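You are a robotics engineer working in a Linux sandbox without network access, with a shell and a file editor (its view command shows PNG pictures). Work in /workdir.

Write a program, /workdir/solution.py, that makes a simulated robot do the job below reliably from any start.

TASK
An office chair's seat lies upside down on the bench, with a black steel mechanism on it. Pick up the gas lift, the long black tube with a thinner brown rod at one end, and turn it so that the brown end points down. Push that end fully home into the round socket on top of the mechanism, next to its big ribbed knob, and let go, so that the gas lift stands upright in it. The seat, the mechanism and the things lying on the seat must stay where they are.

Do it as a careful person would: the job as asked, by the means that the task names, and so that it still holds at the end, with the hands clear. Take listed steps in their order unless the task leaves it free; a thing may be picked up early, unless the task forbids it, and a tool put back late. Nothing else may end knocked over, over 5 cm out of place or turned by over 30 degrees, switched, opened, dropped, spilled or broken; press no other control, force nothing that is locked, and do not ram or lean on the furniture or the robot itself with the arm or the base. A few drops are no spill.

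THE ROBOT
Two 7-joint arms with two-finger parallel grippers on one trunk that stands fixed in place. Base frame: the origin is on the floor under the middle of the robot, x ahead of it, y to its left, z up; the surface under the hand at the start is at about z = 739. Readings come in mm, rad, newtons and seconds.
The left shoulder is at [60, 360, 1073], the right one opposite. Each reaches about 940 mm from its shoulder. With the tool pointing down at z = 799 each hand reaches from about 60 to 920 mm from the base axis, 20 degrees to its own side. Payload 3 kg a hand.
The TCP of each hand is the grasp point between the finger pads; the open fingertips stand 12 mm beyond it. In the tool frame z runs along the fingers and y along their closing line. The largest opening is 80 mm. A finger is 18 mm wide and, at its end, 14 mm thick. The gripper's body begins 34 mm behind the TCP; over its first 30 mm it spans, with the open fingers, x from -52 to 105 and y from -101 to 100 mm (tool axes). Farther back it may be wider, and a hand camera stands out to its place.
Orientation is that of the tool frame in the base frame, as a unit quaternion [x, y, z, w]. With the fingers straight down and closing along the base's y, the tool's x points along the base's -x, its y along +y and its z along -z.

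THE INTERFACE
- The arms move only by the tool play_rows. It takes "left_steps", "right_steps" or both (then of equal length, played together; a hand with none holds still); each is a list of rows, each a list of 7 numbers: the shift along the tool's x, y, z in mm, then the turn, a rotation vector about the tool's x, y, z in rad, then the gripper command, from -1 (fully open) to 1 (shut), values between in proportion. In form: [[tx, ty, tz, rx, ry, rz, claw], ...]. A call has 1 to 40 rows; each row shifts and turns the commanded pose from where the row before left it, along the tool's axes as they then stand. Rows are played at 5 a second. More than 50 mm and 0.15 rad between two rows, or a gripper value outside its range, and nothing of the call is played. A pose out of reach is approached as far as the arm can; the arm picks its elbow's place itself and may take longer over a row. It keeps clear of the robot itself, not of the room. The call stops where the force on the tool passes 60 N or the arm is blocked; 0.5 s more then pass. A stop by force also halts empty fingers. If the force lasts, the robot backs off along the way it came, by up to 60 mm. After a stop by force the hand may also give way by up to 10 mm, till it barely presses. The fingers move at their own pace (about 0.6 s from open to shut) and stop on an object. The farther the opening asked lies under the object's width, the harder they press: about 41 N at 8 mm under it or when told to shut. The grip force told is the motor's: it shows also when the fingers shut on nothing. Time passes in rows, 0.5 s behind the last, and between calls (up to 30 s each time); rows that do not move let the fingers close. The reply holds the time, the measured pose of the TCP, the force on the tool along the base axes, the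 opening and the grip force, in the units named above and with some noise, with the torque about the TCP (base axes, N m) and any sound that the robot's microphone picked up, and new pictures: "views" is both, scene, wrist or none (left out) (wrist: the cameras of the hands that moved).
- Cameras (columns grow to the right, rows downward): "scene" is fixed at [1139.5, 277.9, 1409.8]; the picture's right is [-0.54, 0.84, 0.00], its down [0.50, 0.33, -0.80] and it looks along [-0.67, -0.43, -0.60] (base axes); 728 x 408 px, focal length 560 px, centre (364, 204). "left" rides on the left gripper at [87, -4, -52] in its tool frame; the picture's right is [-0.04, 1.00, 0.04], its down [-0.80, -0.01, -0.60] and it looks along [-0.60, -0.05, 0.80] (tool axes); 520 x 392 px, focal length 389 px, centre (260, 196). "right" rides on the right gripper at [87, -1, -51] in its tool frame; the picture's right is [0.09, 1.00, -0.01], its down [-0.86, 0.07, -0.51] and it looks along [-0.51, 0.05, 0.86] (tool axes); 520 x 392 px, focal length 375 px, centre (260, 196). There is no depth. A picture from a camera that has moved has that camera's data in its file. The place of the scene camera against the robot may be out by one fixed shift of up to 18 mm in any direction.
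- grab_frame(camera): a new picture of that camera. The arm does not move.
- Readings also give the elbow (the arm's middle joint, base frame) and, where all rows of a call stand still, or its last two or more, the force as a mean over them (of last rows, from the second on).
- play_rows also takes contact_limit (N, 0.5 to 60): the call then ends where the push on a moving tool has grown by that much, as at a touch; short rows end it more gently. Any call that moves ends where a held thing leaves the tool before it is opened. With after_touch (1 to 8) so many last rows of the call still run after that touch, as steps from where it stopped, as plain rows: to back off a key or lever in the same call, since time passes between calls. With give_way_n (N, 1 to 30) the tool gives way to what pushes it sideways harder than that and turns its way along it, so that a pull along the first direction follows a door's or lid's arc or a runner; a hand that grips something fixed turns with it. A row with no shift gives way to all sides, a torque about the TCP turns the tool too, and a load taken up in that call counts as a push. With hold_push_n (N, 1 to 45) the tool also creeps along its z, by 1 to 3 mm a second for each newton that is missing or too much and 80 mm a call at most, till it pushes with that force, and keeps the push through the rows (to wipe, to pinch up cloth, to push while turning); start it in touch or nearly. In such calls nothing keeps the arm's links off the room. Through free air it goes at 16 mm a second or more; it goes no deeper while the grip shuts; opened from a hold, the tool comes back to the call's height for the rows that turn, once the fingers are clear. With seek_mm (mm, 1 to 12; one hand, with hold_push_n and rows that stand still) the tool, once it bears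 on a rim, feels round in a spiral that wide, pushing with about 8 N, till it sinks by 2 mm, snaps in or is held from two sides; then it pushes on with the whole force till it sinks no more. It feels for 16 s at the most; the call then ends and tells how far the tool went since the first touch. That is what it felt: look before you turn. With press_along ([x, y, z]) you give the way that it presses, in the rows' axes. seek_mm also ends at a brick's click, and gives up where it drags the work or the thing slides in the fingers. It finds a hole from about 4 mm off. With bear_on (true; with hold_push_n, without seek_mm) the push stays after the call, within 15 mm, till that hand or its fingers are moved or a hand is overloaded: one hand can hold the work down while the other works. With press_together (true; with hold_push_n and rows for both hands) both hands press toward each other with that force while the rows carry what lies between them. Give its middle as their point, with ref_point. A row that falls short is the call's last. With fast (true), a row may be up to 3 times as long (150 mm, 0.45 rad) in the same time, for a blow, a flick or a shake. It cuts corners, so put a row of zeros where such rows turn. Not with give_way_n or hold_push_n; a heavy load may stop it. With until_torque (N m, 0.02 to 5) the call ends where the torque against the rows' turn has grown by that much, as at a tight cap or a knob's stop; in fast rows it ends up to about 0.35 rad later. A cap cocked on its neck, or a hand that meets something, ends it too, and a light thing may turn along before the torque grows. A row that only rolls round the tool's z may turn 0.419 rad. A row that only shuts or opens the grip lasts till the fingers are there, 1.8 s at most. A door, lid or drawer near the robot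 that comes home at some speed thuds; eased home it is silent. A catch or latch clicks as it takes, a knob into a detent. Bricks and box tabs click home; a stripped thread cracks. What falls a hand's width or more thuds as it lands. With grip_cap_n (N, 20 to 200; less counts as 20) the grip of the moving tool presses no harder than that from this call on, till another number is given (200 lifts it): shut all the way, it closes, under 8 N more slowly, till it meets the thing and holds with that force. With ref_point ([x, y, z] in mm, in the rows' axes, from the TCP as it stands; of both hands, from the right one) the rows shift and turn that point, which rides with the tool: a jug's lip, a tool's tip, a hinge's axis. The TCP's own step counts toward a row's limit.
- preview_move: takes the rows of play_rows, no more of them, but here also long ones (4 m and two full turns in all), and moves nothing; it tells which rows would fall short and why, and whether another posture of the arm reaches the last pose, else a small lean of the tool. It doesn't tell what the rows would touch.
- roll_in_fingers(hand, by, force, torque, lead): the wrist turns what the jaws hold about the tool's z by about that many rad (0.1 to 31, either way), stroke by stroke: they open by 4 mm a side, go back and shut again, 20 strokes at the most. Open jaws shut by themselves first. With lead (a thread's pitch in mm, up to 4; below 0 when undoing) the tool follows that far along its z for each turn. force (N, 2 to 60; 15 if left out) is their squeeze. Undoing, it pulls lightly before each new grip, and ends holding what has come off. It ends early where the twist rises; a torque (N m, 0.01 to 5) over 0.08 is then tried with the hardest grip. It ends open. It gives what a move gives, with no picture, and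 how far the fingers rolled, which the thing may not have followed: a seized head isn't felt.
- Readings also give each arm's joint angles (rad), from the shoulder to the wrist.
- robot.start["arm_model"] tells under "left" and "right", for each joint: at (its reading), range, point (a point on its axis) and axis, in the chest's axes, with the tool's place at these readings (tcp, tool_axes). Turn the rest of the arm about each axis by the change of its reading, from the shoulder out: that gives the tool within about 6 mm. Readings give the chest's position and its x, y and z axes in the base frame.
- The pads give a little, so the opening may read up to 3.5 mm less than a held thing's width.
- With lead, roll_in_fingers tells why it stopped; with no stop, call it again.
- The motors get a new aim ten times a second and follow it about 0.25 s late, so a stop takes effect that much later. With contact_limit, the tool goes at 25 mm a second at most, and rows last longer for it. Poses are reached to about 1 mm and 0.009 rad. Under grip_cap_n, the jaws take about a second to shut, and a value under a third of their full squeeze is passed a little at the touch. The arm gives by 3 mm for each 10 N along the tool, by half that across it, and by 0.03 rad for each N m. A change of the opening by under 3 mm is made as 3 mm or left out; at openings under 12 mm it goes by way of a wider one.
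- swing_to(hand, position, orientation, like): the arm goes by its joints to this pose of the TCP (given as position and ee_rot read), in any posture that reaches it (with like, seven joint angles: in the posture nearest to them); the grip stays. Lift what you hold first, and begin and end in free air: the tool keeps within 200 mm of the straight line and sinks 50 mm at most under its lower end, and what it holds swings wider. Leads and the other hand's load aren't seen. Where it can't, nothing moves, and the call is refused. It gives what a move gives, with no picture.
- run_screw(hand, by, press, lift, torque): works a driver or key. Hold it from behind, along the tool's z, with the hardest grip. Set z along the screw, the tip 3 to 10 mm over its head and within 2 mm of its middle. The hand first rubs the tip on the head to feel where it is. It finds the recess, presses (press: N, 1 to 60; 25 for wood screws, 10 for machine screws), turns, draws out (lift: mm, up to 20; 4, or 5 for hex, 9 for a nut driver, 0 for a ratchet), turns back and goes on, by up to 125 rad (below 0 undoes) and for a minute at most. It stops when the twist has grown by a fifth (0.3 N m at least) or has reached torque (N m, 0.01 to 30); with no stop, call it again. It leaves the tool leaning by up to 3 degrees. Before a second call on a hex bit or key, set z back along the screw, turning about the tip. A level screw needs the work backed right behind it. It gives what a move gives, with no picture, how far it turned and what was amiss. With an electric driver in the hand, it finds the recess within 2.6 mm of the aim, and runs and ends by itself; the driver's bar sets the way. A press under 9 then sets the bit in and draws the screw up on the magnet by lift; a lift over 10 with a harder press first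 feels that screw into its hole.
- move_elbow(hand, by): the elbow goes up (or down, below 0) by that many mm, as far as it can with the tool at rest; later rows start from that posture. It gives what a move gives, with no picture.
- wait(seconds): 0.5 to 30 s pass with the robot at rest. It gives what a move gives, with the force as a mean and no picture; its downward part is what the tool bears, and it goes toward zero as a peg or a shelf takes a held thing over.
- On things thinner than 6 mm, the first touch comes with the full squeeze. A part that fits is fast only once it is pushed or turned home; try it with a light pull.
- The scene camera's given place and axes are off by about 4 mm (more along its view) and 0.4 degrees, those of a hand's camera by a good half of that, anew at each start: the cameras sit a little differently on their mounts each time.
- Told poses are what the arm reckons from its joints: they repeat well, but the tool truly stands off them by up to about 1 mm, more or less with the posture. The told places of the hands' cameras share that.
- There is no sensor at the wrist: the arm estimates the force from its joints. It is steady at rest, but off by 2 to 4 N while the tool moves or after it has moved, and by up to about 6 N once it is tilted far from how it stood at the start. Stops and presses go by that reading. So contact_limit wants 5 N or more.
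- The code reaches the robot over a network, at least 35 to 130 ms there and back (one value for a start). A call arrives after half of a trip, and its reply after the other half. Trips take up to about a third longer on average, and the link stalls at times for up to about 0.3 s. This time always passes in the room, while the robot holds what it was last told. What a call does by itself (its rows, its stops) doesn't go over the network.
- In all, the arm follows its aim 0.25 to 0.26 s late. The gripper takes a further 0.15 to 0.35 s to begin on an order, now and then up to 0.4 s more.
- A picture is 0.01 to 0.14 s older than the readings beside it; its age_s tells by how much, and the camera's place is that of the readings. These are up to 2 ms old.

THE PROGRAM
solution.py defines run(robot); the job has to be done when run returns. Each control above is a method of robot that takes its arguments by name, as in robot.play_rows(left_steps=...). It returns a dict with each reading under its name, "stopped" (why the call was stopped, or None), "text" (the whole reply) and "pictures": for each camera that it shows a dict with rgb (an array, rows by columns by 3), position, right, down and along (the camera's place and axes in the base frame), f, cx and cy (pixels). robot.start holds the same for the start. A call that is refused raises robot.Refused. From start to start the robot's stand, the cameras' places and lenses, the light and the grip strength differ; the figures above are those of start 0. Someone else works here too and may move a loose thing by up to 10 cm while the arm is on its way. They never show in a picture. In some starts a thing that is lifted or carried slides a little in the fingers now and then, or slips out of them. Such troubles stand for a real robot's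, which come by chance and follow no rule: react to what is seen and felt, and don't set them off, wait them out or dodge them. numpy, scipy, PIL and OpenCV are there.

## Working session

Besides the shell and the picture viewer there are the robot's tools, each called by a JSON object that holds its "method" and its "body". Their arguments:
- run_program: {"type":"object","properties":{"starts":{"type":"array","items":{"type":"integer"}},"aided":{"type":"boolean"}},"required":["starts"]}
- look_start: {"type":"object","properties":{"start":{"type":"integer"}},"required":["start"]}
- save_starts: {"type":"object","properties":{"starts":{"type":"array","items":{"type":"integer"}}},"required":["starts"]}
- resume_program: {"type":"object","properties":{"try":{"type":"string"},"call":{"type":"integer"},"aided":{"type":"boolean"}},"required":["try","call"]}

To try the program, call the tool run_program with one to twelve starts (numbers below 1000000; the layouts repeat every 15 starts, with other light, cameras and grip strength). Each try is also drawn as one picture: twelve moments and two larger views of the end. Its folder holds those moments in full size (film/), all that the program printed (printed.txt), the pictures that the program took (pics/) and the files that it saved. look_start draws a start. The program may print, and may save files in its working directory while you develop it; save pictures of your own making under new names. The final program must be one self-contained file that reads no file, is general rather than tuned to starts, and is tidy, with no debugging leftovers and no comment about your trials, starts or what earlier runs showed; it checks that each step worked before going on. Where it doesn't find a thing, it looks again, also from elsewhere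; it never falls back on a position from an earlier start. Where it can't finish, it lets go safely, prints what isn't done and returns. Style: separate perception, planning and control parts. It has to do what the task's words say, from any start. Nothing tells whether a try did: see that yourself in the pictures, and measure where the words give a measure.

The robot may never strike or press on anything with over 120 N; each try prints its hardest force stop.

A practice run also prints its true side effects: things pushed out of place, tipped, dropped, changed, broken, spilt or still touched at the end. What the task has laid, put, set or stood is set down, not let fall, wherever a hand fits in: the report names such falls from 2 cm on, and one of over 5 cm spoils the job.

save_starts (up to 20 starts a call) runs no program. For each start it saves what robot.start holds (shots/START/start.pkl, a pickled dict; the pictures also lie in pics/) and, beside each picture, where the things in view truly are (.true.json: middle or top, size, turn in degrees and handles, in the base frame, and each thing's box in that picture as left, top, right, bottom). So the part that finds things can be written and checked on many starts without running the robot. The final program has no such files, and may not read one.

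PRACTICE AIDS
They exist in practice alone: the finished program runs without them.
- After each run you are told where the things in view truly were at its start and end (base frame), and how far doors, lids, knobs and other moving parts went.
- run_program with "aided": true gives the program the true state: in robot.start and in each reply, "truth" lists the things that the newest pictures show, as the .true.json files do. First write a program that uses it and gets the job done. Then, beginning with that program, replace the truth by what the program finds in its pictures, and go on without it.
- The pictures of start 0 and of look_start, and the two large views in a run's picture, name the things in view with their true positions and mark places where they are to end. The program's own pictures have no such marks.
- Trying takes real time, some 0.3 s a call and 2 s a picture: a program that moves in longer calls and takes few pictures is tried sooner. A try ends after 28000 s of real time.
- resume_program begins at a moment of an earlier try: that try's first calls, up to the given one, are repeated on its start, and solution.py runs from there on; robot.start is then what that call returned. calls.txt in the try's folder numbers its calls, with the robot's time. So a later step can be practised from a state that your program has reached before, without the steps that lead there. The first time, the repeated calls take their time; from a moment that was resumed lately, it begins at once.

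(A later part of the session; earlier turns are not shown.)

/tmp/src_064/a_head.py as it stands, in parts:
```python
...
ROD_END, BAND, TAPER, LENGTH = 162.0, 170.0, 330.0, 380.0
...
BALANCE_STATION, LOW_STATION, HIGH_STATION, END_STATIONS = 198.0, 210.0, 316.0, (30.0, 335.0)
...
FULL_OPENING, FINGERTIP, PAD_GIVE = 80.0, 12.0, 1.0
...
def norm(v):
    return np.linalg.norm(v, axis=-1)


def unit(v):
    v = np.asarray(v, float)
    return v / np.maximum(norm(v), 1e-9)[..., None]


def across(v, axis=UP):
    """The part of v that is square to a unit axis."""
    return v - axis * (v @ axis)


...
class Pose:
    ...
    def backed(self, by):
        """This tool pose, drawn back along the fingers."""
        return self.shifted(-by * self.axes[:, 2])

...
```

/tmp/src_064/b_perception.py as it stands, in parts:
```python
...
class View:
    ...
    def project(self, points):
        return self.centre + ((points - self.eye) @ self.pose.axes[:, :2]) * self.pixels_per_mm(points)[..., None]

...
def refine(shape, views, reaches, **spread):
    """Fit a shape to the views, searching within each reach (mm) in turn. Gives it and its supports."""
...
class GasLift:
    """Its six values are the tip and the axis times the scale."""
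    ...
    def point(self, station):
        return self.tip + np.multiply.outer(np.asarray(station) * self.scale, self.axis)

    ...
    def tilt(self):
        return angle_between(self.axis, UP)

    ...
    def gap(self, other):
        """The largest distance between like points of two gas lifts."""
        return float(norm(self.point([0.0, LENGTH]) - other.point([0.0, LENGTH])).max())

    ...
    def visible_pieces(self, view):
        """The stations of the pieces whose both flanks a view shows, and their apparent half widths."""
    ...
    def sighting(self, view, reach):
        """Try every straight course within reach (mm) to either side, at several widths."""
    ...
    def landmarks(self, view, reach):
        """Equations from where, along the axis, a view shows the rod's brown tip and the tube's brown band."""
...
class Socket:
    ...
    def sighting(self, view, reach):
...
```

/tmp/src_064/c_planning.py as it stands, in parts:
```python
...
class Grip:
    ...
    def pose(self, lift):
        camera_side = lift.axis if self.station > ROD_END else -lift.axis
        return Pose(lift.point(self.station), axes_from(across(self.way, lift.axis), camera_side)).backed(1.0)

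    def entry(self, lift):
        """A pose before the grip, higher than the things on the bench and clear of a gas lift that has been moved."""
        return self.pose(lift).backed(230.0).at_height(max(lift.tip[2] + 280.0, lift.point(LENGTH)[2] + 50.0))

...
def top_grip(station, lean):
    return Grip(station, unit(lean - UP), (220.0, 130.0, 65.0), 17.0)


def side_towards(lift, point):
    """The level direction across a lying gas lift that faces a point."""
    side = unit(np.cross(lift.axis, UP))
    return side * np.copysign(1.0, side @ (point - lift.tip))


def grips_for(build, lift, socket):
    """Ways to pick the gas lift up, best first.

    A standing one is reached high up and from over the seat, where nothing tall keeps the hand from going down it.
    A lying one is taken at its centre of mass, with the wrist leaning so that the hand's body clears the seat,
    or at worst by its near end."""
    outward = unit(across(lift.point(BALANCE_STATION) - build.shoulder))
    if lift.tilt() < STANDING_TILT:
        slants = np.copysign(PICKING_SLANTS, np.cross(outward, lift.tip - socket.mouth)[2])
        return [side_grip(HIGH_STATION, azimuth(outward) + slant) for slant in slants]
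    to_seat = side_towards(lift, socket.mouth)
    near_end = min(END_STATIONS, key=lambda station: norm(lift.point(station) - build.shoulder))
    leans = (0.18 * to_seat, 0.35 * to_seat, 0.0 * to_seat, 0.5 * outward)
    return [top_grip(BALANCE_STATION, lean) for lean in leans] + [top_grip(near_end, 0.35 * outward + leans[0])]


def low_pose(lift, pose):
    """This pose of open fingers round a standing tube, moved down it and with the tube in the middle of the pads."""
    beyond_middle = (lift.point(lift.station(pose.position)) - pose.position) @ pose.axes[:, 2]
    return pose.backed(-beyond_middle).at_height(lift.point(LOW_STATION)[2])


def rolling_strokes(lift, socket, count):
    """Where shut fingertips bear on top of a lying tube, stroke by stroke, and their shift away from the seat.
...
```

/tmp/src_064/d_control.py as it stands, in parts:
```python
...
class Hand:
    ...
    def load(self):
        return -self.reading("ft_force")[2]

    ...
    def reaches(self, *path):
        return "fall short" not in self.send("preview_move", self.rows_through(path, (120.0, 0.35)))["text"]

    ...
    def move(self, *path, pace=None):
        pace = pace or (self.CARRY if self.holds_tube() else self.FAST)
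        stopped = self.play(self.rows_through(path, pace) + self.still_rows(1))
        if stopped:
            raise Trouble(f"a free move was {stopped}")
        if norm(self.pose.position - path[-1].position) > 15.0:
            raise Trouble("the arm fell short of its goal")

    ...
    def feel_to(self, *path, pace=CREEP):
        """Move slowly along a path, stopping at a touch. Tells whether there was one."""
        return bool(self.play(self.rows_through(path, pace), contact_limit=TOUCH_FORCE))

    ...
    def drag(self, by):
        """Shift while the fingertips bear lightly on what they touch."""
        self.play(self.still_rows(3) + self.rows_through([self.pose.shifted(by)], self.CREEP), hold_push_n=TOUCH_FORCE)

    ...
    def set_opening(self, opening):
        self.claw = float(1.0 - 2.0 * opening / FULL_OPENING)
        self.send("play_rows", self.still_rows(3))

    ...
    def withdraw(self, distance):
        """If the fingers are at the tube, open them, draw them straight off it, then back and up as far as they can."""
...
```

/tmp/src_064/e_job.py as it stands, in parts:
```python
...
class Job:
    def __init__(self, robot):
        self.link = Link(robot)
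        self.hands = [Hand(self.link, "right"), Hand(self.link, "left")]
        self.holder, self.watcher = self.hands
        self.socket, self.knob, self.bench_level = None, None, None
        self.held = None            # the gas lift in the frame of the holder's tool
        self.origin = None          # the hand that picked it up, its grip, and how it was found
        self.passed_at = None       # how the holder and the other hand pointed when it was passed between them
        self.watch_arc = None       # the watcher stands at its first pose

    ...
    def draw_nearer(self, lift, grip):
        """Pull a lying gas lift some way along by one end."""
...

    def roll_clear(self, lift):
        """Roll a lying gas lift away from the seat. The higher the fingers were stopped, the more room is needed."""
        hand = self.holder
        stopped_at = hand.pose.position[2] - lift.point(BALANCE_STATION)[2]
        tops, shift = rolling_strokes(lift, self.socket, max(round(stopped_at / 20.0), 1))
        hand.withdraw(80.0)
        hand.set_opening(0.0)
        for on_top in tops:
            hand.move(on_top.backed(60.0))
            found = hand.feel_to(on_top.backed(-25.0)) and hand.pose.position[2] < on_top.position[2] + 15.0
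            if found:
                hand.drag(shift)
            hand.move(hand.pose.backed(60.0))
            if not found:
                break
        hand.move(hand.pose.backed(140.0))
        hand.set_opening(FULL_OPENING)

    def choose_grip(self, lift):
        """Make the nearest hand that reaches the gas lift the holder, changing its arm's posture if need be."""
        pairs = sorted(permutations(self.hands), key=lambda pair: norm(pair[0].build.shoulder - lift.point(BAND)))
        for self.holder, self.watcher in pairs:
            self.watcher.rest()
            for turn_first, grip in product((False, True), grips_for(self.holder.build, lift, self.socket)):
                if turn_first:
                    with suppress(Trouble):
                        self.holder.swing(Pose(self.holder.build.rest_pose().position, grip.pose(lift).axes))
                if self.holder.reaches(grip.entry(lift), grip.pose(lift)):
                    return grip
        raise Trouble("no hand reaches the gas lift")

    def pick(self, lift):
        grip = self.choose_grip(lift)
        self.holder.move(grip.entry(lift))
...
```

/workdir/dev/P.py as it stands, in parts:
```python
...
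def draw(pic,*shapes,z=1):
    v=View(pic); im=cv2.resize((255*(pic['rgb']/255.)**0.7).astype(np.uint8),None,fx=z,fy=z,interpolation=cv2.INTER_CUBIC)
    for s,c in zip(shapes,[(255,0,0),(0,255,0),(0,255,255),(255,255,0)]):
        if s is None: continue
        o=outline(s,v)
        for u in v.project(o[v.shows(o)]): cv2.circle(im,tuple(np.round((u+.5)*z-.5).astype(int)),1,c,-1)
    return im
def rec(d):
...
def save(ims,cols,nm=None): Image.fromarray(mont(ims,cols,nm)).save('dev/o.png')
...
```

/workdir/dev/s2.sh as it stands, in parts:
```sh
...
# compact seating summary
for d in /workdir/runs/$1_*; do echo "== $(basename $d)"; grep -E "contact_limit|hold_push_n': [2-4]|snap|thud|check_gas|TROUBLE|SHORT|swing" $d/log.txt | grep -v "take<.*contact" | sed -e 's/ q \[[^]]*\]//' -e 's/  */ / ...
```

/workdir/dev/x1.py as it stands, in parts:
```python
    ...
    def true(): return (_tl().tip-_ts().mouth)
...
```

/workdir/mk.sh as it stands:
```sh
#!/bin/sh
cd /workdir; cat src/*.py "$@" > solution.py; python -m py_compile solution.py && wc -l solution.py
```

```bash
cd /workdir && grep -v "look \|survey\|step_back" runs/065_start313/log.txt | sed -e 's/ q \[[^]]*\]//' -e "s/{'contact_limit': 8.0}/C/" -e 's/ t [0-9.]*//' -e 's/stopped in row \([0-9]*\).*/STOP \1/' | cut -c1-160 | head -48
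```

```text
    >> find_gas_lift None
    >> find_gas_lift GasLift(tip=array([ 986.34, -186.55,  768.23]), axis=array([-0.86, -0.5 , -0.03]), scale=0.9479485159895582)
    >> find_socket Socket(mouth=array([773.89,  73.12, 886.62]), scale=1.0267602439130625)
40 choose_grip<pick play_ l  [ 429.8  360.  1254.3] F [1.3 0.3 1. ] w 80.2   
41   preview choose_grip<pick right hand would fall short: row 5 (row 5: the arm is stretched; short by 12.0 mm and 0.017 rad; another posture of the arm reache
42   preview choose_grip<pick right hand would fall short: row 5, 6, 7 (row 5: the arm is stretched; short by 54.0 mm and 0.052 rad; another posture of the arm 
44 pick play_ r  [ 818.3 -284.9 1047.1] F [0.2 0.2 1.4] w 80.2   
45 reach_round<pick play_ r  [ 818.2 -285.2 1047.2] F [1.2 1.2 0.6] w 63.8   
46 reach_round<pick play_ r C [ 819.3 -283.4  984.2] F [-0.4  0.9  0.5] w 63.8   
    >> follow_gas_lift lift [ 993.82 -191.88  773.05] ax [-49.81 -28.24  -2.16] k 0.954 err tip [-19.63  -4.79  22.05] s260 [-0.02  5.57 12.7 ] k 0.919
48 reach_round<pick play_ r C [ 825.9 -287.9  897. ] F [0.3 1.3 2.3] w 63.8   
    >> follow_gas_lift lift [ 992.48 -194.06  771.55] ax [-49.82 -28.24  -2.01] k 0.954 err tip [-20.98  -6.97  20.55] s260 [-1.29  3.45 11.85] k 0.918
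50 reach_round<pick play_ r C [ 826.  -287.8  831.3] F [-0.3  0.8  1.8] w 63.8   
    >> follow_gas_lift lift [ 990.51 -195.48  769.6 ] ax [-49.82 -28.24  -1.94] k 0.953 err tip [-22.94  -8.39  18.6 ] s260 [-3.15  2.1  10.2 ] k 0.918
52 reach_round<pick play_ r C [ 827.2 -290.4  800.6] F [3.  1.7 6.8] w 63.8  STOP 10
!! TROUBLE the fingers met something on their way round the tube
53 roll_clear<pick play_ r  [ 827.6 -290.3  801.1] F [-0.4 -1.7  7.3] w 63.8   
54 roll_clear<pick play_ r  [ 824.5 -289.7  857.5] F [1.1 1.3 0.3] w 63.8   
55 roll_clear<pick play_ r  [ 823.8 -289.6  878.1] F [-0.6 -0.2  0.7] w 63.8   
56 roll_clear<pick play_ r  [ 823.7 -289.7  878.3] F [-0.7 -0.3  0.5] w 0.0   
57 roll_clear<pick play_ r  [ 822.  -282.2  858.9] F [ 1.8 -0.1  1.9] w 0.0   
58 roll_clear<pick play_ r C [ 823.  -282.6  818.3] F [0.5 1.1 3.4] w 0.0  STOP 10
59 roll_clear<pick play_ r  [ 821.6 -282.4  877.9] F [0.  0.8 1. ] w 0.0   
60 roll_clear<pick play_ r  [ 818.3 -284.7 1018. ] F [ 1.  -0.1  0.8] w 0.0   
61 roll_clear<pick play_ r  [ 818.4 -284.6 1018.1] F [ 1.  -0.1  0.7] w 80.2   
62 clear_empty_hands wait r  [ 818.4 -284.6 1018.1] F [ 1.2 -0.3  0.6] w 80.2   
64 clear_empty_hands play_ l  [ 430.1  359.8 1253.1] F [ 0.5 -0.2  1.4] w 80.2   
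66 clear_empty_hands play_ r  [ 431.1 -360.  1253.2] F [ 0.9 -0.3 -1.1] w 80.2   
    >> find_gas_lift lift [ 983.89 -187.01  769.8 ] ax [-49.6  -28.63  -1.67] k 0.945 err tip [-29.56   0.08  18.8 ] s260 [-6.89  9.97 11.63] k 0.909
    >> find_socket sock [773.46  73.06 887.39] k 1.026 err [-2.54  1.06  5.69] k 0.987
88 choose_grip<pick play_ l  [ 430.   360.3 1253.5] F [ 1.9 -1.   1. ] w 80.2   
89   preview choose_grip<pick right hand would fall short: row 4 (row 4: the arm is stretched; short by 8.0 mm and 0.0 rad; another posture of the arm reaches t
90   preview choose_grip<pick right hand would fall short: row 5, 6 (row 5: the arm is stretched; short by 47.0 mm and 0.035 rad; another posture of the arm rea
92 pick play_ r  [ 816.3 -284.  1049.8] F [1.2 1.4 2.4] w 80.2   
93 reach_round<pick play_ r  [ 816.1 -284.1 1050.3] F [1.9 1.  0.6] w 63.8   
94 reach_round<pick play_ r C [ 816.6 -284.   985.1] F [0.8 0.5 2.1] w 63.8   
    >> follow_gas_lift lift [ 992.11 -192.75  774.65] ax [-49.83 -28.19  -2.31] k 0.951 err tip [-21.34  -5.66  23.65] s260 [-1.02  5.33 13.68] k 0.915
96 reach_round<pick play_ r C [ 823.7 -288.6  897.7] F [0.2 1.5 2.1] w 63.8   
    >> follow_gas_lift lift [ 990.94 -194.64  772.8 ] ax [-49.84 -28.19  -2.06] k 0.950 err tip [-22.52  -7.55  21.8 ] s260 [-2.04  3.57 12.91] k 0.914
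98 reach_round<pick play_ r C [ 826.  -287.7  832.1] F [1.3 0.3 1.7] w 63.8   
    >> follow_gas_lift lift [ 989.07 -196.53  770.75] ax [-49.9  -28.1   -1.99] k 0.949 err tip [-24.38  -9.44  19.75] s260 [-4.01  2.13 11.17] k 0.914
100 reach_round<pick play_ r C [ 825.9 -287.9  816.8] F [0.5 0.5 0.7] w 63.8  STOP 6
!! TROUBLE the fingers met something on their way round the tube
101 roll_clear<pick play_ r  [ 825.5 -288.2  817. ] F [ 1.4 -0.5  5.7] w 63.8   
102 roll_clear<pick play_ r  [ 823.4 -288.8  873.6] F [-0.4  1.3  1.4] w 63.8   
103 roll_clear<pick play_ r  [ 822.9 -289.6  894.4] F [-0.5  1.   0.5] w 63.8   
104 roll_clear<pick play_ r  [ 823.  -289.5  894.2] F [-0.5  0.7  0.4] w 0.0   
105 roll_clear<pick play_ r  [ 818.8 -282.   859.9] F [ 1.1 -0.9  2.1] w 0.0   
```

```bash
cd /workdir && cat > dev/k5.py <<'E'
import sys; sys.path.insert(0,'dev')
from P import *
from multiprocessing import Pool
def one(d):
    if 'err tip' not in open(d+'/log.txt').read(): return []
    R=rec(d); out=[]
    for i,(n,a,r) in enumerate(R):
        if n=='find_gas_lift' and isinstance(r,GasLift):
            F=[x for x in R[i+1:i+4] if x[0]=='follow_gas_lift' and x[2] is not None]
            if not F: continue
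            v=[x for x in F[0][1] if isinstance(x,View)][0]; L=v.L
            if L is None: continue
            V=a[0]; k=L.scale*1.005
            g,s=refine(GasLift(r.point(BAND)-BAND*k*r.axis,r.axis,k),V,(12.,8.),rescale=0.005)
            e=lambda l:l.point(198)-L.point(198)
            out.append((d[5:],r.tilt()<.5,e(r),r.scale/L.scale,e(g),g.scale/L.scale))
    return out
O=sum(Pool(6).map(one,[f[:-8] for f in sorted(glob.glob('runs/0[456]*/rec.pkl'))]),[])
for o in O: print(o[0],'S' if o[1] else 'L',o[2].round(1),round(o[3],3),'->',o[4].round(1),round(o[5],3))
E
python dev/k5.py
```

```text
041_start139 L [ 2.  -1.4 -3.6] 1.052 -> [ 6.5 -1.1 -4.1] 1.006
041_start139 L [ 3.4 -3.9 -3.2] 1.001 -> [ 3.2 -4.2 -4.2] 1.004
041_start145 L [-3.2  2.7  4.7] 1.016 -> [-1.9  3.   3.8] 1.004
041_start162 L [-6.8 -2.1  1.5] 1.012 -> [-6.2 -2.   1.6] 1.005
042_start139 L [ 1.3 -2.5 -3. ] 1.044 -> [ 3.6 -1.3 -1.5] 1.006
042_start139 S [ 22.3 -97.9 217.9] 1.013 -> [ 22.  -97.5 217.5] 1.005
042_start139 L [ 15.9  -1.2 -14. ] 1.026 -> [ 13.6  -3.1 -12.1] 1.006
045_start211 L [-3.  -3.5 -1. ] 1.031 -> [-0.8 -3.2  0.7] 1.006
045_start229 S [-3.3  0.1  1.7] 0.972 -> [-2.9 -0.   5.2] 1.004
045_start229 S [-3.6 -0.1  1.2] 0.97 -> [-3.8 -0.3  5. ] 1.004
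045_start229 S [-4.1 -0.3  2.1] 0.973 -> [-5.4 -0.7  6. ] 1.005
045_start229 S [-3.6 -0.5  1.9] 0.97 -> [-3.3 -0.4  5.7] 1.004
049_start279 L [ 2.3 -2.3 -0.8] 1.033 -> [-1.6 -1.4  0.2] 1.006
049_start279 L [ 3.2 -1.4 -0.2] 1.04 -> [-1.  -0.9  0.7] 1.006
049_start279 L [ 3.1 -1.8  0.3] 1.045 -> [-3.1  0.1  2.6] 1.006
049_start279 L [ 3.4 -2.1  0.1] 1.046 -> [-2.1 -0.4  1.5] 1.006
049_start279 L [ 2.5 -2.2  2.2] 1.038 -> [-2.7 -0.6  3.2] 1.006
049_start279 L [ 4.1 -2.  -0.5] 1.048 -> [-0.9 -0.5  1.2] 1.006
050_start279 L [ 2.3 -2.7  2.3] 1.051 -> [-4.4 -2.2  5.4] 1.006
050_start279 L [-4.1 -3.7  8.3] 1.026 -> [-6.3 -3.3  9.6] 1.006
050_start279 L [ 1.  -2.   1.6] 1.051 -> [-5.5 -1.4  5.9] 1.007
050_start279 L [ 2.1 -1.7 -0.3] 1.055 -> [-6.9 -0.5  4.9] 1.007
050_start279 L [-1.5 -1.9  3.7] 1.045 -> [-6.5 -0.1  4.7] 1.007
050_start279 L [ 4.5 -1.8 -2.4] 1.061 -> [-4.1 -0.3  1.9] 1.007
051_start20 S [-1.4  0.4 -0.1] 0.962 -> [-1.5  0.1  4.9] 1.004
052_start15 S [ 2.5  0.  -1. ] 0.977 -> [ 2.5 -0.3  1.9] 1.004
052_start34 S [ 1.9  2.8 -1.9] 0.98 -> [0.9 2.6 1. ] 1.005
053_start279 L [ 2.6 -2.3  0.7] 1.05 -> [-2.9 -1.5  2. ] 1.006
053_start279 L [ 1.1 -2.1 -1.5] 1.059 -> [-5.7 -0.4  0.5] 1.007
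053_start279 L [ 3.7 -2.3 -3.4] 1.062 -> [-3.7 -1.1  1.6] 1.007
053_start279 L [ 1.7 -3.3 -2.2] 1.065 -> [-6.1 -0.3 -1.2] 1.008
053_start279 L [-1.1  1.8 -1.2] 1.004 -> [-1.2  1.9 -1.3] 1.005
053_start279 L [-0.7  2.1 -0.9] 1.009 -> [-0.5  1.9 -1.2] 1.005
053_start279 L [-1.   1.5 -0.9] 1.008 -> [-0.7  1.4 -0.9] 1.006
054_start279 L [ 2.3 -2.7  2.3] 1.051 -> [-4.4 -2.2  5.4] 1.006
054_start279 L [ 1.6 -1.7 -1.6] 1.058 -> [-5.   0.4 -1. ] 1.007
054_start279 L [ 2.2 -2.6 -3.6] 1.063 -> [-6.2 -0.7  3.3] 1.007
054_start279 L [ 0.7 -1.4 -0.4] 1.054 -> [-5.4 -0.4 -0.3] 1.007
063_start104 S [0.8 6.6 1.1] 0.967 -> [0.4 6.4 5.3] 1.004
063_start121 L [-1.3  2.4  0.3] 1.028 -> [0.3 2.4 1.3] 1.006
063_start121 L [-1.7  2.1  0.2] 1.031 -> [0.7 2.2 0.6] 1.006
063_start121 S [1.3 2.9 3.5] 1.005 -> [1.2 2.9 3.5] 1.005
063_start139 L [ 2.7 -1.7 -3.4] 1.053 -> [ 6.5 -1.7 -2.8] 1.006
063_start278 S [ 1.  -0.7 -4.4] 0.972 -> [ 2.4 -1.2 -1.4] 1.004
063_start278 S [ 1.8 -0.7 -5. ] 0.967 -> [ 1.1 -0.9 -0.7] 1.004
063_start278 S [-1.4 -0.9 -1.1] 0.984 -> [ 0.6 -1.  -0.2] 1.005
063_start300 S [-1.7  2.6 -0.8] 0.982 -> [-2.7  2.8  2.2] 1.005
063_start34 S [ 0.3  2.5 -0.6] 0.988 -> [0.6 2.7 1.4] 1.005
065_start313 L [-10.2   7.3  12.3] 0.912 -> [-11.7   4.    8.2] 1.004
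065_start313 L [-12.3   7.6  13.3] 0.909 -> [-9.9  5.2  6. ] 1.005
```

```bash
cd /workdir && cat > dev/k6.py <<'E'
import sys; sys.path.insert(0,'dev')
from P import *
R=rec('runs/065_start313')
n,a,r=[x for x in R if x[0]=='find_gas_lift' and x[2] is not None][1]
V=a[0]; L=V[-1].L
print(L); print([ (round(r.sighting(v,8.).support,2),round(L.sighting(v,8.).support,2),len(L.visible_pieces(v)[0]),len(L.landmarks(v,22.))) for v in V])
print(refine(L,V,(12.,8.))); print(refine(L,V[:6],(12.,8.)))
ims=[]
for v in V:
    im=draw(v.pic,r,L,z=2); c=np.clip((v.project(L.point(190.))*2).astype(int),(200,170),(840,614)); ims.append(im[c[1]-170:c[1]+170,c[0]-200:c[0]+200])
save(ims[:6],3)
E
python dev/k6.py
```

```text
GasLift(tip=array([1013.45, -187.09,  751.  ]), axis=array([-0.87, -0.49,  0.  ]), scale=1.038888888888889)
[(0.47, 0.5, 23, 2), (0.78, 0.76, 23, 2), (0.65, 0.71, 22, 1), (0.65, 0.62, 23, 1), (0.62, 0.63, 23, 0), (0.52, 0.45, 23, 0)]
(GasLift(tip=array([ 985.27, -186.19,  767.89]), axis=array([-0.87, -0.5 , -0.02]), scale=0.9620161655667389), array([0.47, 0.78, 0.72, 0.64, 0.62, 0.5 ]))
(GasLift(tip=array([ 985.27, -186.19,  767.89]), axis=array([-0.87, -0.5 , -0.02]), scale=0.9620161655667389), array([0.47, 0.78, 0.72, 0.64, 0.62, 0.5 ]))
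```

View /workdir/dev/o.png

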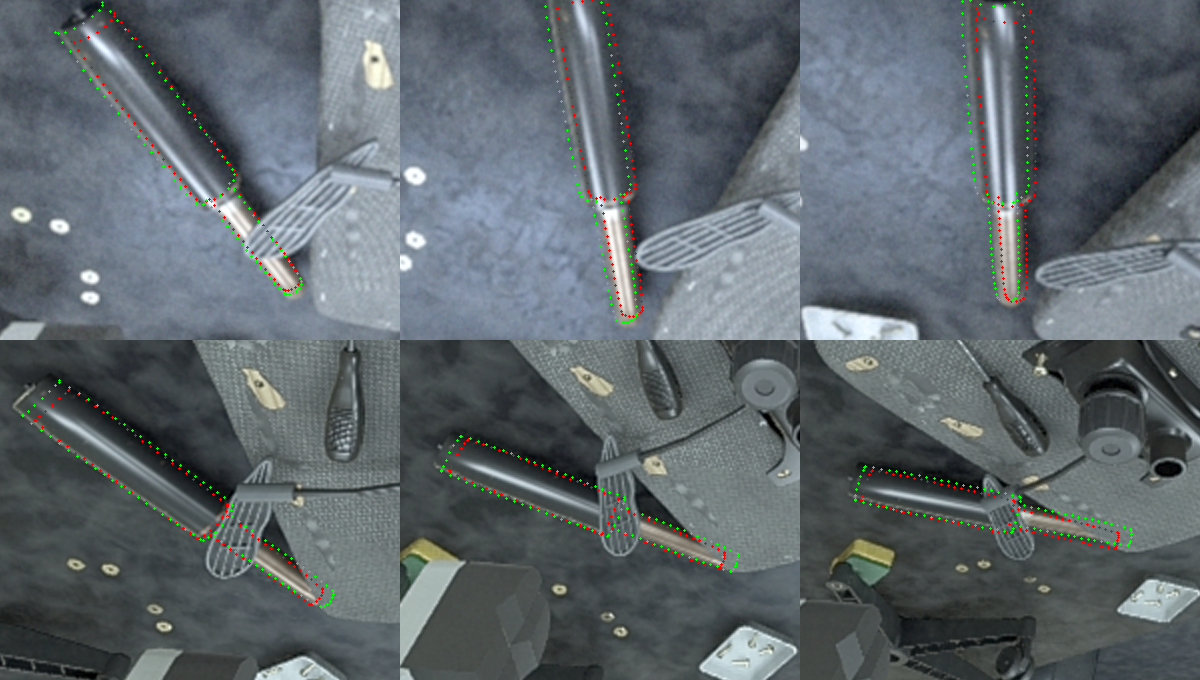

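```bash
cd /workdir && python - <<'E'
p='src/c_planning.py'; s=open(p).read()
old=s[s.index('def grips_for'):s.index('def low_pose')]
new='''def end_grip(build, lift, socket):
    """The way to take a lying gas lift by its near end."""
    outward = unit(across(lift.point(BALANCE_STATION) - build.shoulder))
    near_end = min(END_STATIONS, key=lambda station: norm(lift.point(station) - build.shoulder))
    return top_grip(near_end, 0.35 * outward + 0.18 * side_towards(lift, socket.mouth))


'''+old.replace('''    near_end = min(END_STATIONS, key=lambda station: norm(lift.point(station) - build.shoulder))
''','').replace('[top_grip(near_end, 0.35 * outward + leans[0])]','[end_grip(build, lift, socket)]')
s=s.replace(old,new); open(p,'w').write(s)

p='src/e_job.py'; s=open(p).read()
old=s[s.index('    def roll_clear'):s.index('    def choose_grip')]
new='''    def roll_clear(self, lift):
        """Roll a lying gas lift away from the seat, and tell whether the fingertips got to it.

        The higher the fingers were stopped, the more room is needed."""
        hand, rolled = self.holder, False
        stopped_at = hand.pose.position[2] - lift.point(BALANCE_STATION)[2]
        tops, shift = rolling_strokes(lift, self.socket, max(round(stopped_at / 20.0), 1))
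        hand.withdraw(80.0)
        hand.set_opening(0.0)
        for on_top in tops:
            hand.move(on_top.backed(60.0))
            if not hand.feel_to(on_top.backed(-25.0)) or hand.pose.position[2] > on_top.position[2] + 15.0:
                hand.move(hand.pose.backed(60.0))
                break
            hand.drag(shift)
            hand.move(hand.pose.backed(60.0))
            rolled = True
        hand.move(hand.pose.backed(140.0))
        hand.set_opening(FULL_OPENING)
        return rolled

    def make_room(self, lift):
        """Get a lying gas lift clear of what hems it in: by rolling it or, where that has failed, by its near end."""
        hand, grip = self.holder, end_grip(self.holder.build, lift, self.socket)
        rolled_in_vain = self.hemmed_in is not None and self.hemmed_in.gap(lift) < 12.0
        self.hemmed_in = lift
        if rolled_in_vain or not self.roll_clear(lift):
            hand.withdraw(230.0)
            if hand.reaches(grip.entry(lift), grip.pose(lift)):
                hand.move(grip.entry(lift))
                self.draw_nearer(lift, grip)

'''
s=s.replace(old,new)
s=s.replace('''        self.passed_at = None ''','''        self.hemmed_in = None       # the gas lift as it lay when the fingers last found no room round it
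        self.passed_at = None ''')
open(p,'w').write(s)
E
./mk.sh dev/wrap.py
```

```text
1545 solution.py
```

{"method": "resume_program", "body": {"try": "064_start313", "call": 44, "aided": true}}

```text
start 313: the program ran to its end; ended at 489 s after 380 calls; force stops 0; side effects: none; picture: runs/066_start313/film.png
truly, at the start (base frame, mm): tilt housing middle [733.0, 73.0, 836.0], turned to -0.0 degrees (shut 0.0, open 10.0); tilt tension knob middle [687.0, 76.0, 891.0], turned to 0.0 degrees (shut 0.0, open 720.0); machine screw middle [732.0, 161.0, 809.0], turned 76.0 degrees; machine screw middle [631.0, 26.0, 814.0], turned -94.0 degrees; seat height lever middle [761.0, -146.0, 851.0], turned to -0.0 degrees (shut 0.0, open 9.0); chair tilt mechanism middle [753.0, 72.0, 824.0], turned -94.0 degrees; long cross-head screwdriver middle [617.0, -33.0, 816.0], turned -18.0 degrees; gas lift outer tube middle [502.0, -261.0, 752.0], slid to -0.0 (shut 0.0, open 104.0); chair seat middle [747.0, 71.0, 771.0], turned -94.0 degrees; gas lift middle [690.0, -273.0, 752.0], turned -94.0 degrees
truly, at the end (base frame, mm): tilt housing middle [733.0, 74.0, 836.0], turned to -0.0 degrees (shut 0.0, open 10.0)
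truly, parts that move: tilt housing turns from 0 (shut) to 10 (open) degrees: -0 at the start, -0 to -0 on the way, -0 at the end; tilt tension knob turns from 0 (shut) to 720 (open) degrees: 0 at the start, 0 to 0 on the way, 0 at the end; seat height lever turns from 0 (shut) to 9 (open) degrees: -0 at the start, -0 to -0 on the way, -0 at the end; gas lift outer tube slides from 0 (shut) to 104 (open) mm: -0 at the start, -0 to -0 on the way, -0 at the end; castor wheel turns from 0 (shut) to 360 (open) degrees: 0 at the start, 0 to 0 on the way, 0 at the end; castor wheel turns from 0 (shut) to 360 (open) degrees: 0 at the start, 0 to 0 on the way, 0 at the end; castor wheel turns from 0 (shut) to 360 (open) degrees: 0 at the start, 0 to 0 on the way, 0 at the end
Setback: the fingers met something on their way round the tube.
Setback: the fingers met something on their way round the tube.
Setback: the fingers met something on their way round the tube.
Setback: the fingers met something on their way round the tube.
Setback: the fingers met something on their way round the tube.
Setback: the fingers met something on their way round the tube.
Not done: the gas lift is not home in the socket.
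```

```bash
cd /workdir && grep -v "look \|survey\|step_back\|check_hold\|watch<\|preview" runs/066_start313/log.txt | sed -e 's/ q \[[^]]*\]//' -e "s/{'contact_limit': 8.0}/C/" -e 's/ t [0-9.]*//' -e 's/stopped in row \([0-9]*\).*/STOP \1/' | cut -c1-150 | sed -n 13,62p
```

```text
52 reach_round<pick play_ r C [ 828.9 -286.4  811.7] F [3.2 3.5 6. ] w 66.1  STOP 7
!! TROUBLE the fingers met something on their way round the tube
53 roll_clear<pick play_ r  [ 828.5 -286.7  812. ] F [0.5 0.8 7.9] w 66.1   
54 roll_clear<pick play_ r  [ 827.  -287.   868.3] F [-0.5  1.9  1.5] w 66.1   
55 roll_clear<pick play_ r  [ 825.6 -287.6  888.5] F [-0.1  1.7  2.3] w 66.1   
56 roll_clear<pick play_ r  [ 825.7 -287.5  888.5] F [-0.1  1.7  2.2] w 0.0   
57 roll_clear<pick play_ r  [ 824.2 -281.5  855.6] F [2.7 0.3 1.7] w 0.0   
58 roll_clear<pick play_ r C [ 824.8 -281.3  818.2] F [0.6 0.5 2.1] w 0.0  STOP 10
59 roll_clear<pick play_ r  [ 824.4 -281.3  878.2] F [1.4 0.4 1.2] w 0.0   
60 roll_clear<pick play_ r  [ 822.2 -282.4 1018.1] F [1.3 1.7 0.8] w 0.0   
61 roll_clear<pick play_ r  [ 822.2 -282.4 1017.9] F [1.9 1.8 0.3] w 80.2   
62 clear_empty_hands wait r  [ 822.3 -282.4 1017.9] F [1.7 1.7 0.4] w 80.2   
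64 clear_empty_hands play_ l  [ 430.  360. 1253.] F [ 0.6 -0.1  1. ] w 80.2   
66 clear_empty_hands play_ r  [ 428.5 -357.2 1251.9] F [ 0.1  1.2 -0.1] w 80.2   
    >> find_gas_lift lift [ 984.25 -186.38  768.88] ax [-49.48 -28.87  -1.3 ] k 0.947 err tip [-29.21   0.71  17.88] s260 [-6.59  9.21 12.27] k 0.912
    >> find_socket sock [773.24  73.11 887.35] k 1.021 err [-2.76  1.11  5.65] k 0.983
88 choose_grip<pick play_ l  [ 430.2  360.3 1253.2] F [ 1.5 -0.2  1.1] w 80.2   
92 pick play_ r  [ 817.7 -282.7 1049.7] F [ 0.7 -0.3  1.5] w 80.2   
93 reach_round<pick play_ r  [ 817.8 -282.8 1049.7] F [2.1 0.  0. ] w 63.8   
94 reach_round<pick play_ r C [ 817.8 -283.3  984.7] F [0.7 1.8 3. ] w 63.8   
    >> follow_gas_lift lift [ 992.77 -192.57  773.95] ax [-49.87 -28.14  -2.  ] k 0.954 err tip [-20.68  -5.48  22.95] s260 [-1.24  5.34 14.3 ] k 0.91
96 reach_round<pick play_ r C [ 824.8 -288.4  898. ] F [0.6 0.9 1.4] w 63.8   
    >> follow_gas_lift lift [ 991.47 -194.48  772.52] ax [-49.86 -28.18  -1.85] k 0.953 err tip [-21.98  -7.39  21.52] s260 [-2.35  3.32 13.52] k 0.91
98 reach_round<pick play_ r C [ 825.7 -287.5  832.2] F [0.1 2.4 2.8] w 63.8   
    >> follow_gas_lift lift [ 989.75 -196.57  770.29] ax [-49.94 -28.05  -1.77] k 0.952 err tip [-23.7   -9.48  19.29] s260 [-4.21  1.93 11.64] k 0.91
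100 reach_round<pick play_ r C [ 827.  -290.2  800.2] F [-0.1 -2.5  9.1] w 63.8  STOP 10
!! TROUBLE the fingers met something on their way round the tube
101 roll_clear<pick play_ r  [ 826.8 -289.9  801.2] F [ 0.9 -3.2  8.9] w 63.8   
102 roll_clear<pick play_ r  [ 823.7 -289.4  856.5] F [ 2.   1.4 -1.5] w 63.8   
103 roll_clear<pick play_ r  [ 823.9 -289.5  877.3] F [ 1.4  1.2 -0.2] w 63.8   
104 roll_clear<pick play_ r  [ 823.8 -289.6  877.3] F [ 1.8  0.6 -0.1] w 0.0   
105 roll_clear<pick play_ r  [ 820.6 -281.5  860.6] F [1.5 1.3 1. ] w 0.0   
106 roll_clear<pick play_ r C [ 821.4 -282.   818.1] F [1.3 2.2 2.9] w 0.0  STOP 12
107 roll_clear<pick play_ r  [ 819.5 -282.3  877.5] F [2.9 0.8 0.6] w 0.0   
108 roll_clear<pick play_ r  [ 817.1 -283.5 1017.5] F [2.3 1.  1.4] w 0.0   
109 roll_clear<pick play_ r  [ 817.2 -283.5 1017.4] F [2.5 0.9 1.3] w 79.8   
110 clear_empty_hands wait r  [ 817.2 -283.5 1017.4] F [2.5 1.  1.3] w 79.8   
112 clear_empty_hands play_ l  [ 429.9  360.2 1253.1] F [ 2.5 -0.2  0.4] w 80.2   
114 clear_empty_hands play_ r  [ 430.9 -360.4 1253.9] F [ 1.9  0.8 -0.1] w 79.8   
    >> find_gas_lift None
    >> find_gas_lift lift [ 987.2  -186.55  767.1 ] ax [-49.65 -28.57  -1.28] k 0.954 err tip [-26.25   0.54  16.1 ] s260 [-5.88  9.49 10.57] k 0.918
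    >> find_socket sock [774.12  73.32 886.53] k 1.026 err [-1.88  1.32  4.83] k 0.987
154 choose_grip<pick play_ l  [ 430.6  359.9 1253.8] F [ 2.2 -0.4  0.5] w 80.2   
158 pick play_ r  [ 818.9 -283.7 1046.8] F [1.  1.5 1.4] w 79.8   
159 reach_round<pick play_ r  [ 818.9 -283.8 1046.9] F [1.4 2.1 1. ] w 64.6   
160 reach_round<pick play_ r C [ 819.6 -283.5  982.8] F [0.5 0.6 2.2] w 64.6   
    >> follow_gas_lift lift [ 994.65 -191.59  771.93] ax [-49.86 -28.16  -1.94] k 0.960 err tip [-18.8   -4.5   20.93] s260 [-0.77  5.41 12.47] k 0.92
162 reach_round<pick play_ r C [ 825.2 -286.9  897.2] F [0.1 0.9 1.9] w 64.6   
    >> follow_gas_lift lift [ 993.4  -193.5   770.66] ax [-49.87 -28.16  -1.82] k 0.960 err tip [-20.05  -6.41  19.66] s260 [-1.97  3.54 11.75] k 0.92
164 reach_round<pick play_ r C [ 826.7 -288.6  830.6] F [0.4 0.7 2.9] w 64.6   
```

```bash
cd /workdir && python - <<'E'
p='src/e_job.py'; s=open(p).read()
old=s[s.index('    def make_room'):s.index('    def choose_grip')]
new='''    def make_room(self, lift):
        """Roll a lying gas lift clear or, if the lever hangs over its middle, draw it out by its near end."""
        hand, grip = self.holder, end_grip(self.holder.build, lift, self.socket)
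        if not self.roll_clear(lift) and hand.reaches(grip.entry(lift), grip.pose(lift)):
            hand.move(grip.entry(lift))
            self.draw_nearer(lift, grip)

'''
s=s.replace(old,new)
s=s.replace('''        self.hemmed_in = None       # the gas lift as it lay when the fingers last found no room round it
''','')
s=s.replace('''                self.roll_clear(lift)
                raise''','''                self.make_room(lift)
                raise''')
open(p,'w').write(s)
E
./mk.sh dev/wrap.py; grep -n "make_room\|roll_clear\|hemmed" src/e_job.py
```

```text
1540 solution.py
122:    def roll_clear(self, lift):
143:    def make_room(self, lift):
146:        if not self.roll_clear(lift) and hand.reaches(grip.entry(lift), grip.pose(lift)):
175:                self.make_room(lift)
```

{"method": "resume_program", "body": {"try": "064_start313", "call": 44, "aided": true}}

```text
start 313: the program ran to its end; ended at 492 s after 359 calls; force stops 0; side effects: none; picture: runs/067_start313/film.png
truly, at the start (base frame, mm): tilt housing middle [733.0, 73.0, 836.0], turned to -0.0 degrees (shut 0.0, open 10.0); tilt tension knob middle [687.0, 76.0, 891.0], turned to 0.0 degrees (shut 0.0, open 720.0); machine screw middle [732.0, 161.0, 809.0], turned 76.0 degrees; machine screw middle [631.0, 26.0, 814.0], turned -94.0 degrees; seat height lever middle [761.0, -146.0, 851.0], turned to -0.0 degrees (shut 0.0, open 9.0); chair tilt mechanism middle [753.0, 72.0, 824.0], turned -94.0 degrees; long cross-head screwdriver middle [617.0, -33.0, 816.0], turned -18.0 degrees; gas lift outer tube middle [502.0, -261.0, 752.0], slid to -0.0 (shut 0.0, open 104.0); chair seat middle [747.0, 71.0, 771.0], turned -94.0 degrees; gas lift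 middle [690.0, -273.0, 752.0], turned -94.0 degrees
truly, at the end (base frame, mm): tilt housing middle [733.0, 75.0, 836.0], turned to -0.0 degrees (shut 0.0, open 10.0); gas lift outer tube middle [779.0, 73.0, 1133.0], slid to -0.0 (shut 0.0, open 104.0); gas lift middle [779.0, 73.0, 944.0], turned -103.0 degrees; tilt tension knob middle [687.0, 77.0, 891.0], turned to 0.0 degrees (shut 0.0, open 720.0); seat height lever middle [764.0, -144.0, 851.0], turned to -0.0 degrees (shut 0.0, open 9.0); long cross-head screwdriver middle [616.0, -32.0, 816.0], turned -16.0 degrees; machine screw middle [732.0, 162.0, 809.0], turned 68.0 degrees; machine screw middle [631.0, 27.0, 814.0], turned -94.0 degrees; chair tilt mechanism middle [754.0, 74.0, 824.0], turned -93.0 degrees; chair seat middle [747.0, 72.0, 771.0], turned -94.0 degrees
truly, parts that move: tilt housing turns from 0 (shut) to 10 (open) degrees: -0 at the start, -0 to -0 on the way, -0 at the end; tilt tension knob turns from 0 (shut) to 720 (open) degrees: 0 at the start, 0 to 0 on the way, 0 at the end; seat height lever turns from 0 (shut) to 9 (open) degrees: -0 at the start, -0 to -0 on the way, -0 at the end; gas lift outer tube slides from 0 (shut) to 104 (open) mm: -0 at the start, -0 to -0 on the way, -0 at the end; castor wheel turns from 0 (shut) to 360 (open) degrees: 0 at the start, 0 to 0 on the way, 0 at the end; castor wheel turns from 0 (shut) to 360 (open) degrees: 0 at the start, 0 to 0 on the way, 0 at the end; castor wheel turns from 0 (shut) to 360 (open) degrees: 0 at the start, 0 to 0 on the way, 0 at the end
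Setback: the fingers met something on their way round the tube.
Setback: the gas lift slipped out of the fingers.
Setback: the gas lift lay too far away and had to be drawn nearer.
Setback: the gas lift slipped out of the fingers.
Done: the gas lift stands in the socket, pushed home.
```

```bash
cd /workdir && grep -v "look \|survey\|step_back\|check_hold\|watch<\|preview\|roll_clear\|clear_empty" runs/067_start313/log.txt | sed -e 's/ q \[[^]]*\]//' -e "s/{'contact_limit': 8.0}/C/" -e 's/ t [0-9.]*//' -e 's/stopped in row \([0-9]*\).*/STOP \1/' | cut -c1-150 | sed -n 13,50p
```

```text
52 reach_round<pick play_ r C [ 826.8 -288.6  810.2] F [2.2 1.7 6.3] w 65.0  STOP 7
!! TROUBLE the fingers met something on their way round the tube
63 make_room<pick play_ r  [ 707.9 -357.8 1045.7] F [1.1 2.2 2. ] w 80.2   
64 reach_round<draw_nearer play_ r  [ 708.2 -357.5 1045.5] F [1.7 1.7 1.9] w 65.0   
65 reach_round<draw_nearer play_ r C [ 708.4 -355.9  982.1] F [-0.6  0.4  2.1] w 65.0   
    >> follow_gas_lift lift [ 993.81 -193.07  769.37] ax [-49.89 -28.14  -1.33] k 0.973 err tip [-19.64  -5.98  18.37] s260 [-4.57  2.43 12.49] k 0.93
67 reach_round<draw_nearer play_ r C [ 710.2 -358.8  892.8] F [-0.1  0.9  1.1] w 65.0   
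    >> follow_gas_lift lift [ 992.58 -194.71  766.66] ax [-49.87 -28.19  -1.05] k 0.972 err tip [-20.87  -7.62  15.66] s260 [-5.47  0.71 11.04] k 0.93
69 reach_round<draw_nearer play_ r C [ 710.  -358.4  826.7] F [ 0.7  0.2 -1. ] w 65.0   
    >> follow_gas_lift lift [ 990.33 -194.73  761.79] ax [-50.01 -27.95  -0.74] k 0.966 err tip [-23.13  -7.64  10.79] s260 [-6.94  2.53  7.54] k 0.92
71 reach_round<draw_nearer play_ r C [ 708.4 -352.8  759.4] F [1.1 1.6 1.1] w 65.0   
72 draw_nearer<make_room play_ r  [ 708.2 -353.2  758.6] F [1.  1.8 0.9] w 50.9   
73 draw_nearer<make_room play_ r  [ 708.5 -353.   764. ] F [ 1.2 -0.2  0. ] w 50.9   
74 draw_nearer<make_room play_ r C [ 630.9 -396.   765.2] F [1.1 1.3 1.7] w 50.9   
75 draw_nearer<make_room play_ r  [ 630.8 -396.   759.1] F [1.1 1.1 0.3] w 50.9   
76 draw_nearer<make_room play_ r  [ 630.8 -396.   759. ] F [1.7 0.4 1.3] w 65.0   
77 draw_nearer<make_room play_ r  [ 630.6 -398.9  818.8] F [ 1.1  1.2 -1.2] w 65.0   
78 draw_nearer<make_room play_ r  [ 631.8 -405.9  993. ] F [1.1 0.9 1.5] w 65.0   
    >> find_gas_lift lift [ 922.11 -226.95  759.51] ax [-50.41 -27.23   0.29] k 1.010 err tip [-14.08   3.49   8.51] s260 [-7.59  7.47  9.83] k 0.972
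    >> find_socket sock [773.16  72.86 887.74] k 1.024 err [-2.84  0.86  6.04] k 0.986
105 choose_grip<pick play_ l  [ 430.5  360.1 1252.9] F [ 1.8 -0.5  1.1] w 80.2   
107 pick play_ r  [ 766.7 -357.7 1039.2] F [2.3 1.6 2.5] w 65.0   
108 reach_round<pick play_ r  [ 766.7 -357.6 1039.3] F [2.3 1.2 2.4] w 68.0   
109 reach_round<pick play_ r C [ 765.9 -355.5  977.8] F [ 2.6 -0.7  3.5] w 68.0   
    >> follow_gas_lift lift [ 928.47 -231.26  762.5 ] ax [-50.39 -27.29  -0.29] k 1.015 err tip [-7.73 -0.82 11.5 ] s260 [-2.24  2.3  10.18] k 0.977
111 reach_round<pick play_ r C [ 762.6 -348.1  891.1] F [-0.4  0.7  2.6] w 68.0   
    >> follow_gas_lift lift [ 927.86 -232.86  762.47] ax [-50.28 -27.48  -0.41] k 1.016 err tip [-8.34 -2.42 11.47] s260 [-2.58 -0.3   9.58] k 0.978
113 reach_round<pick play_ r C [ 757.6 -339.3  826.2] F [0.1 1.2 2.5] w 68.0   
    >> follow_gas_lift lift [ 926.25 -233.29  759.63] ax [-50.34 -27.37  -0.26] k 1.012 err tip [-9.95 -2.85  8.63] s260 [-3.76  0.18  7.44] k 0.975
115 reach_round<pick play_ r C [ 749.6 -329.3  759.1] F [ 0.7 -1.6  2. ] w 68.0   
116 grasp<pick play_ r  [ 749.2 -329.1  759.3] F [ 0.8 -0.3  4.6] w 51.7   
117 lift_off<pick play_ r  [ 749.2 -329.2  774.4] F [ 1.8  1.1 -9.8] w 51.7   
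128 turn_upright<raise_upright play_ r  [ 713.8 -349.7  821.6] F [-0.2  1.5  0.4] w 0.0  STOP 5
!! TROUBLE the gas lift slipped out of the fingers
!! TROUBLE the arm fell short of its goal
    >> find_gas_lift None
    >> find_gas_lift None
    >> find_gas_lift lift [ 735.1  -264.7   752.28] ax [48.95 29.77 -1.07] k 0.991 err tip [-148.9   -85.1     1.28] s260 [302.41 188.65  -3.56] k 0.9
```

```bash
cd /workdir && cat > dev/depth3.py <<'E'
import glob,re,os,sys,json,numpy as np
def vec(s): return np.array(s.split(),float)
TR={}
for d in glob.glob('shots/*'):
    s=int(os.path.basename(d))
    for f in glob.glob(d+'/**/*.true.json',recursive=True):
        J=json.load(open(f)); J=J if isinstance(J,list) else J.get('things') or J.get('truth') or []
        for t in J:
            if t['name'] in('gas lift','gas lift outer tube'): TR.setdefault(s%15,{})[t['name']]=np.array(t['centre'])
seen={}
for d in sorted(glob.glob('runs/*')):
    b=os.path.basename(d)
    if int(b[:3])<25 or not os.path.exists(d+'/log.txt'): continue
    s=int(b.split('start')[1]); T=TR.get(s%15); log=open(d+'/log.txt').read()
    if not T: continue
    c=list(T.values())[0]; pos=[]
    for l in log.split('\n'):
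        m=re.match(r'(\d+) t ([\d.]+) (\S+) ',l)
        if m and m[3].startswith('reach_round'): pos.append(vec(re.search(r'\[([^\]]*)\] F',l)[1]))
        if m and m[3].startswith('grasp<') and len(pos)>1:
            if float(m[2])>130: break
            z=pos[-1]-pos[-2]; z/=np.linalg.norm(z); p=vec(re.search(r'\[([^\]]*)\] F',l)[1])
            seen[s]=('L',p[2]-c[2],log.count('slipped')) if z[2]<-.5 else ('S',(c-p)[:2]@z[:2],log.count('slipped'))
            break
for k in 'LS':
    print(k,' '.join(f'{s}:{d:+.0f}'+'*'*min(n,3) for s,(kk,d,n) in sorted(seen.items(),key=lambda x:x[1][1]) if kk==k))
E
python dev/depth3.py
```

```text
L 259:-367 139:-367* 244:-365 124:-364 215:-359* 240:-349 112:-313*** 162:-33* 257:-2* 242:-2** 271:-2 256:-1** 241:+0 121:+0* 211:+1 250:+1 252:+1 253:+32 223:+32 246:+44
S 1000:-185 279:-181 11:-173 251:-172 281:-170 249:-52 224:-2 258:-1 300:-1 254:-1 230:-0** 15:-0 243:-0 260:+0 248:+1 278:+1 255:+2 49:+2 34:+2 275:+3 247:+4 229:+4 245:+5 104:+5
```

```bash
cd /workdir && python - <<'E'
import json,numpy as np
for n in ('031','034','036'):
    j=json.load(open(f'runs/064_start313/pics/{n}_right.json')); print({k:np.round(v,2).tolist() for k,v in j.items() if k in('position','along')})
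E
cat > solution.py <<'E'
def run(robot):
    s = robot.start
    print(s["right_position"], s["right_ee_rot"], s["right_grip_width"])
E
```

```text
{'position': [475.5, -303.0, 1021.8], 'along': [0.59, 0.11, -0.8]}
{'position': [482.5, -287.5, 934.6], 'along': [0.59, 0.11, -0.8]}
{'position': [485.3, -275.3, 870.6], 'along': [0.59, 0.11, -0.8]}
```

{"method": "resume_program", "body": {"try": "064_start313", "call": 33}}

```text
start 313: the program ran to its end; ended at 38 s after 0 calls; force stops 0; side effects: gas tube is still touched; picture: runs/068_start313/film.png
truly, at the start (base frame, mm): tilt housing middle [733.0, 73.0, 836.0], turned to -0.0 degrees (shut 0.0, open 10.0); tilt tension knob middle [687.0, 76.0, 891.0], turned to 0.0 degrees (shut 0.0, open 720.0); machine screw middle [732.0, 161.0, 809.0], turned 76.0 degrees; machine screw middle [631.0, 26.0, 814.0], turned -94.0 degrees; seat height lever middle [761.0, -146.0, 851.0], turned to -0.0 degrees (shut 0.0, open 9.0); chair tilt mechanism middle [753.0, 72.0, 824.0], turned -94.0 degrees; long cross-head screwdriver middle [617.0, -33.0, 816.0], turned -18.0 degrees; gas lift outer tube middle [502.0, -261.0, 752.0], slid to -0.0 (shut 0.0, open 104.0); chair seat middle [747.0, 71.0, 771.0], turned -94.0 degrees; gas lift middle [690.0, -273.0, 752.0], turned -94.0 degrees
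truly, at the end (base frame, mm): tilt housing middle [733.0, 73.0, 836.0], turned to -0.0 degrees (shut 0.0, open 10.0); gas lift outer tube middle [502.0, -258.0, 752.0], slid to -0.0 (shut 0.0, open 104.0); gas lift middle [690.0, -270.0, 752.0], turned -94.0 degrees; seat height lever middle [761.0, -146.0, 851.0], turned to -0.0 degrees (shut 0.0, open 9.0); long cross-head screwdriver middle [617.0, -33.0, 816.0], turned -18.0 degrees; machine screw middle [631.0, 26.0, 814.0], turned -94.0 degrees; chair seat middle [747.0, 71.0, 771.0], turned -94.0 degrees; chair tilt mechanism middle [753.0, 72.0, 824.0], turned -94.0 degrees; tilt tension knob middle [687.0, 76.0, 891.0], turned to 0.0 degrees (shut 0.0, open 720.0); sponge middle [820.0, -599.0, 742.0]; flat washer middle [963.0, -462.0, 726.0], turned -59.0 degrees; flat washer middle [949.0, -502.0, 726.0], turned -99.0 degrees
truly, parts that move: tilt housing turns from 0 (shut) to 10 (open) degrees: -0 at the start, -0 to -0 on the way, -0 at the end; tilt tension knob turns from 0 (shut) to 720 (open) degrees: 0 at the start, 0 to 0 on the way, 0 at the end; seat height lever turns from 0 (shut) to 9 (open) degrees: -0 at the start, -0 to -0 on the way, -0 at the end; gas lift outer tube slides from 0 (shut) to 104 (open) mm: -0 at the start, -0 to -0 on the way, -0 at the end
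[577.7, -262.8, 754.8] [0.033, 0.995, 0.091, 0.016] 50.9
```

```bash
cd /workdir && ./mk.sh
```

```text
1468 solution.py
```

```bash
cd /workdir && ./mk.sh && awk 'length>120' solution.py | wc -l; grep -c "dev logging\|open(" solution.py; python - <<'E'
import ast,re
s=open('solution.py').read(); t=ast.parse(s)
names=[n.name for n in ast.walk(t) if isinstance(n,(ast.FunctionDef,ast.ClassDef))]+[x.id for n in t.body if isinstance(n,ast.Assign) for x in ast.walk(n.targets[0]) if isinstance(x,ast.Name)]
print([n for n in names if len(re.findall(r'\b'+n+r'\b',s))<2])
E
cp solution.py /tmp/solution_069.py; rm -rf /tmp/src_069; cp -r src /tmp/src_069
```

```text
1468 solution.py
0
0
['run', '__matmul__']
```

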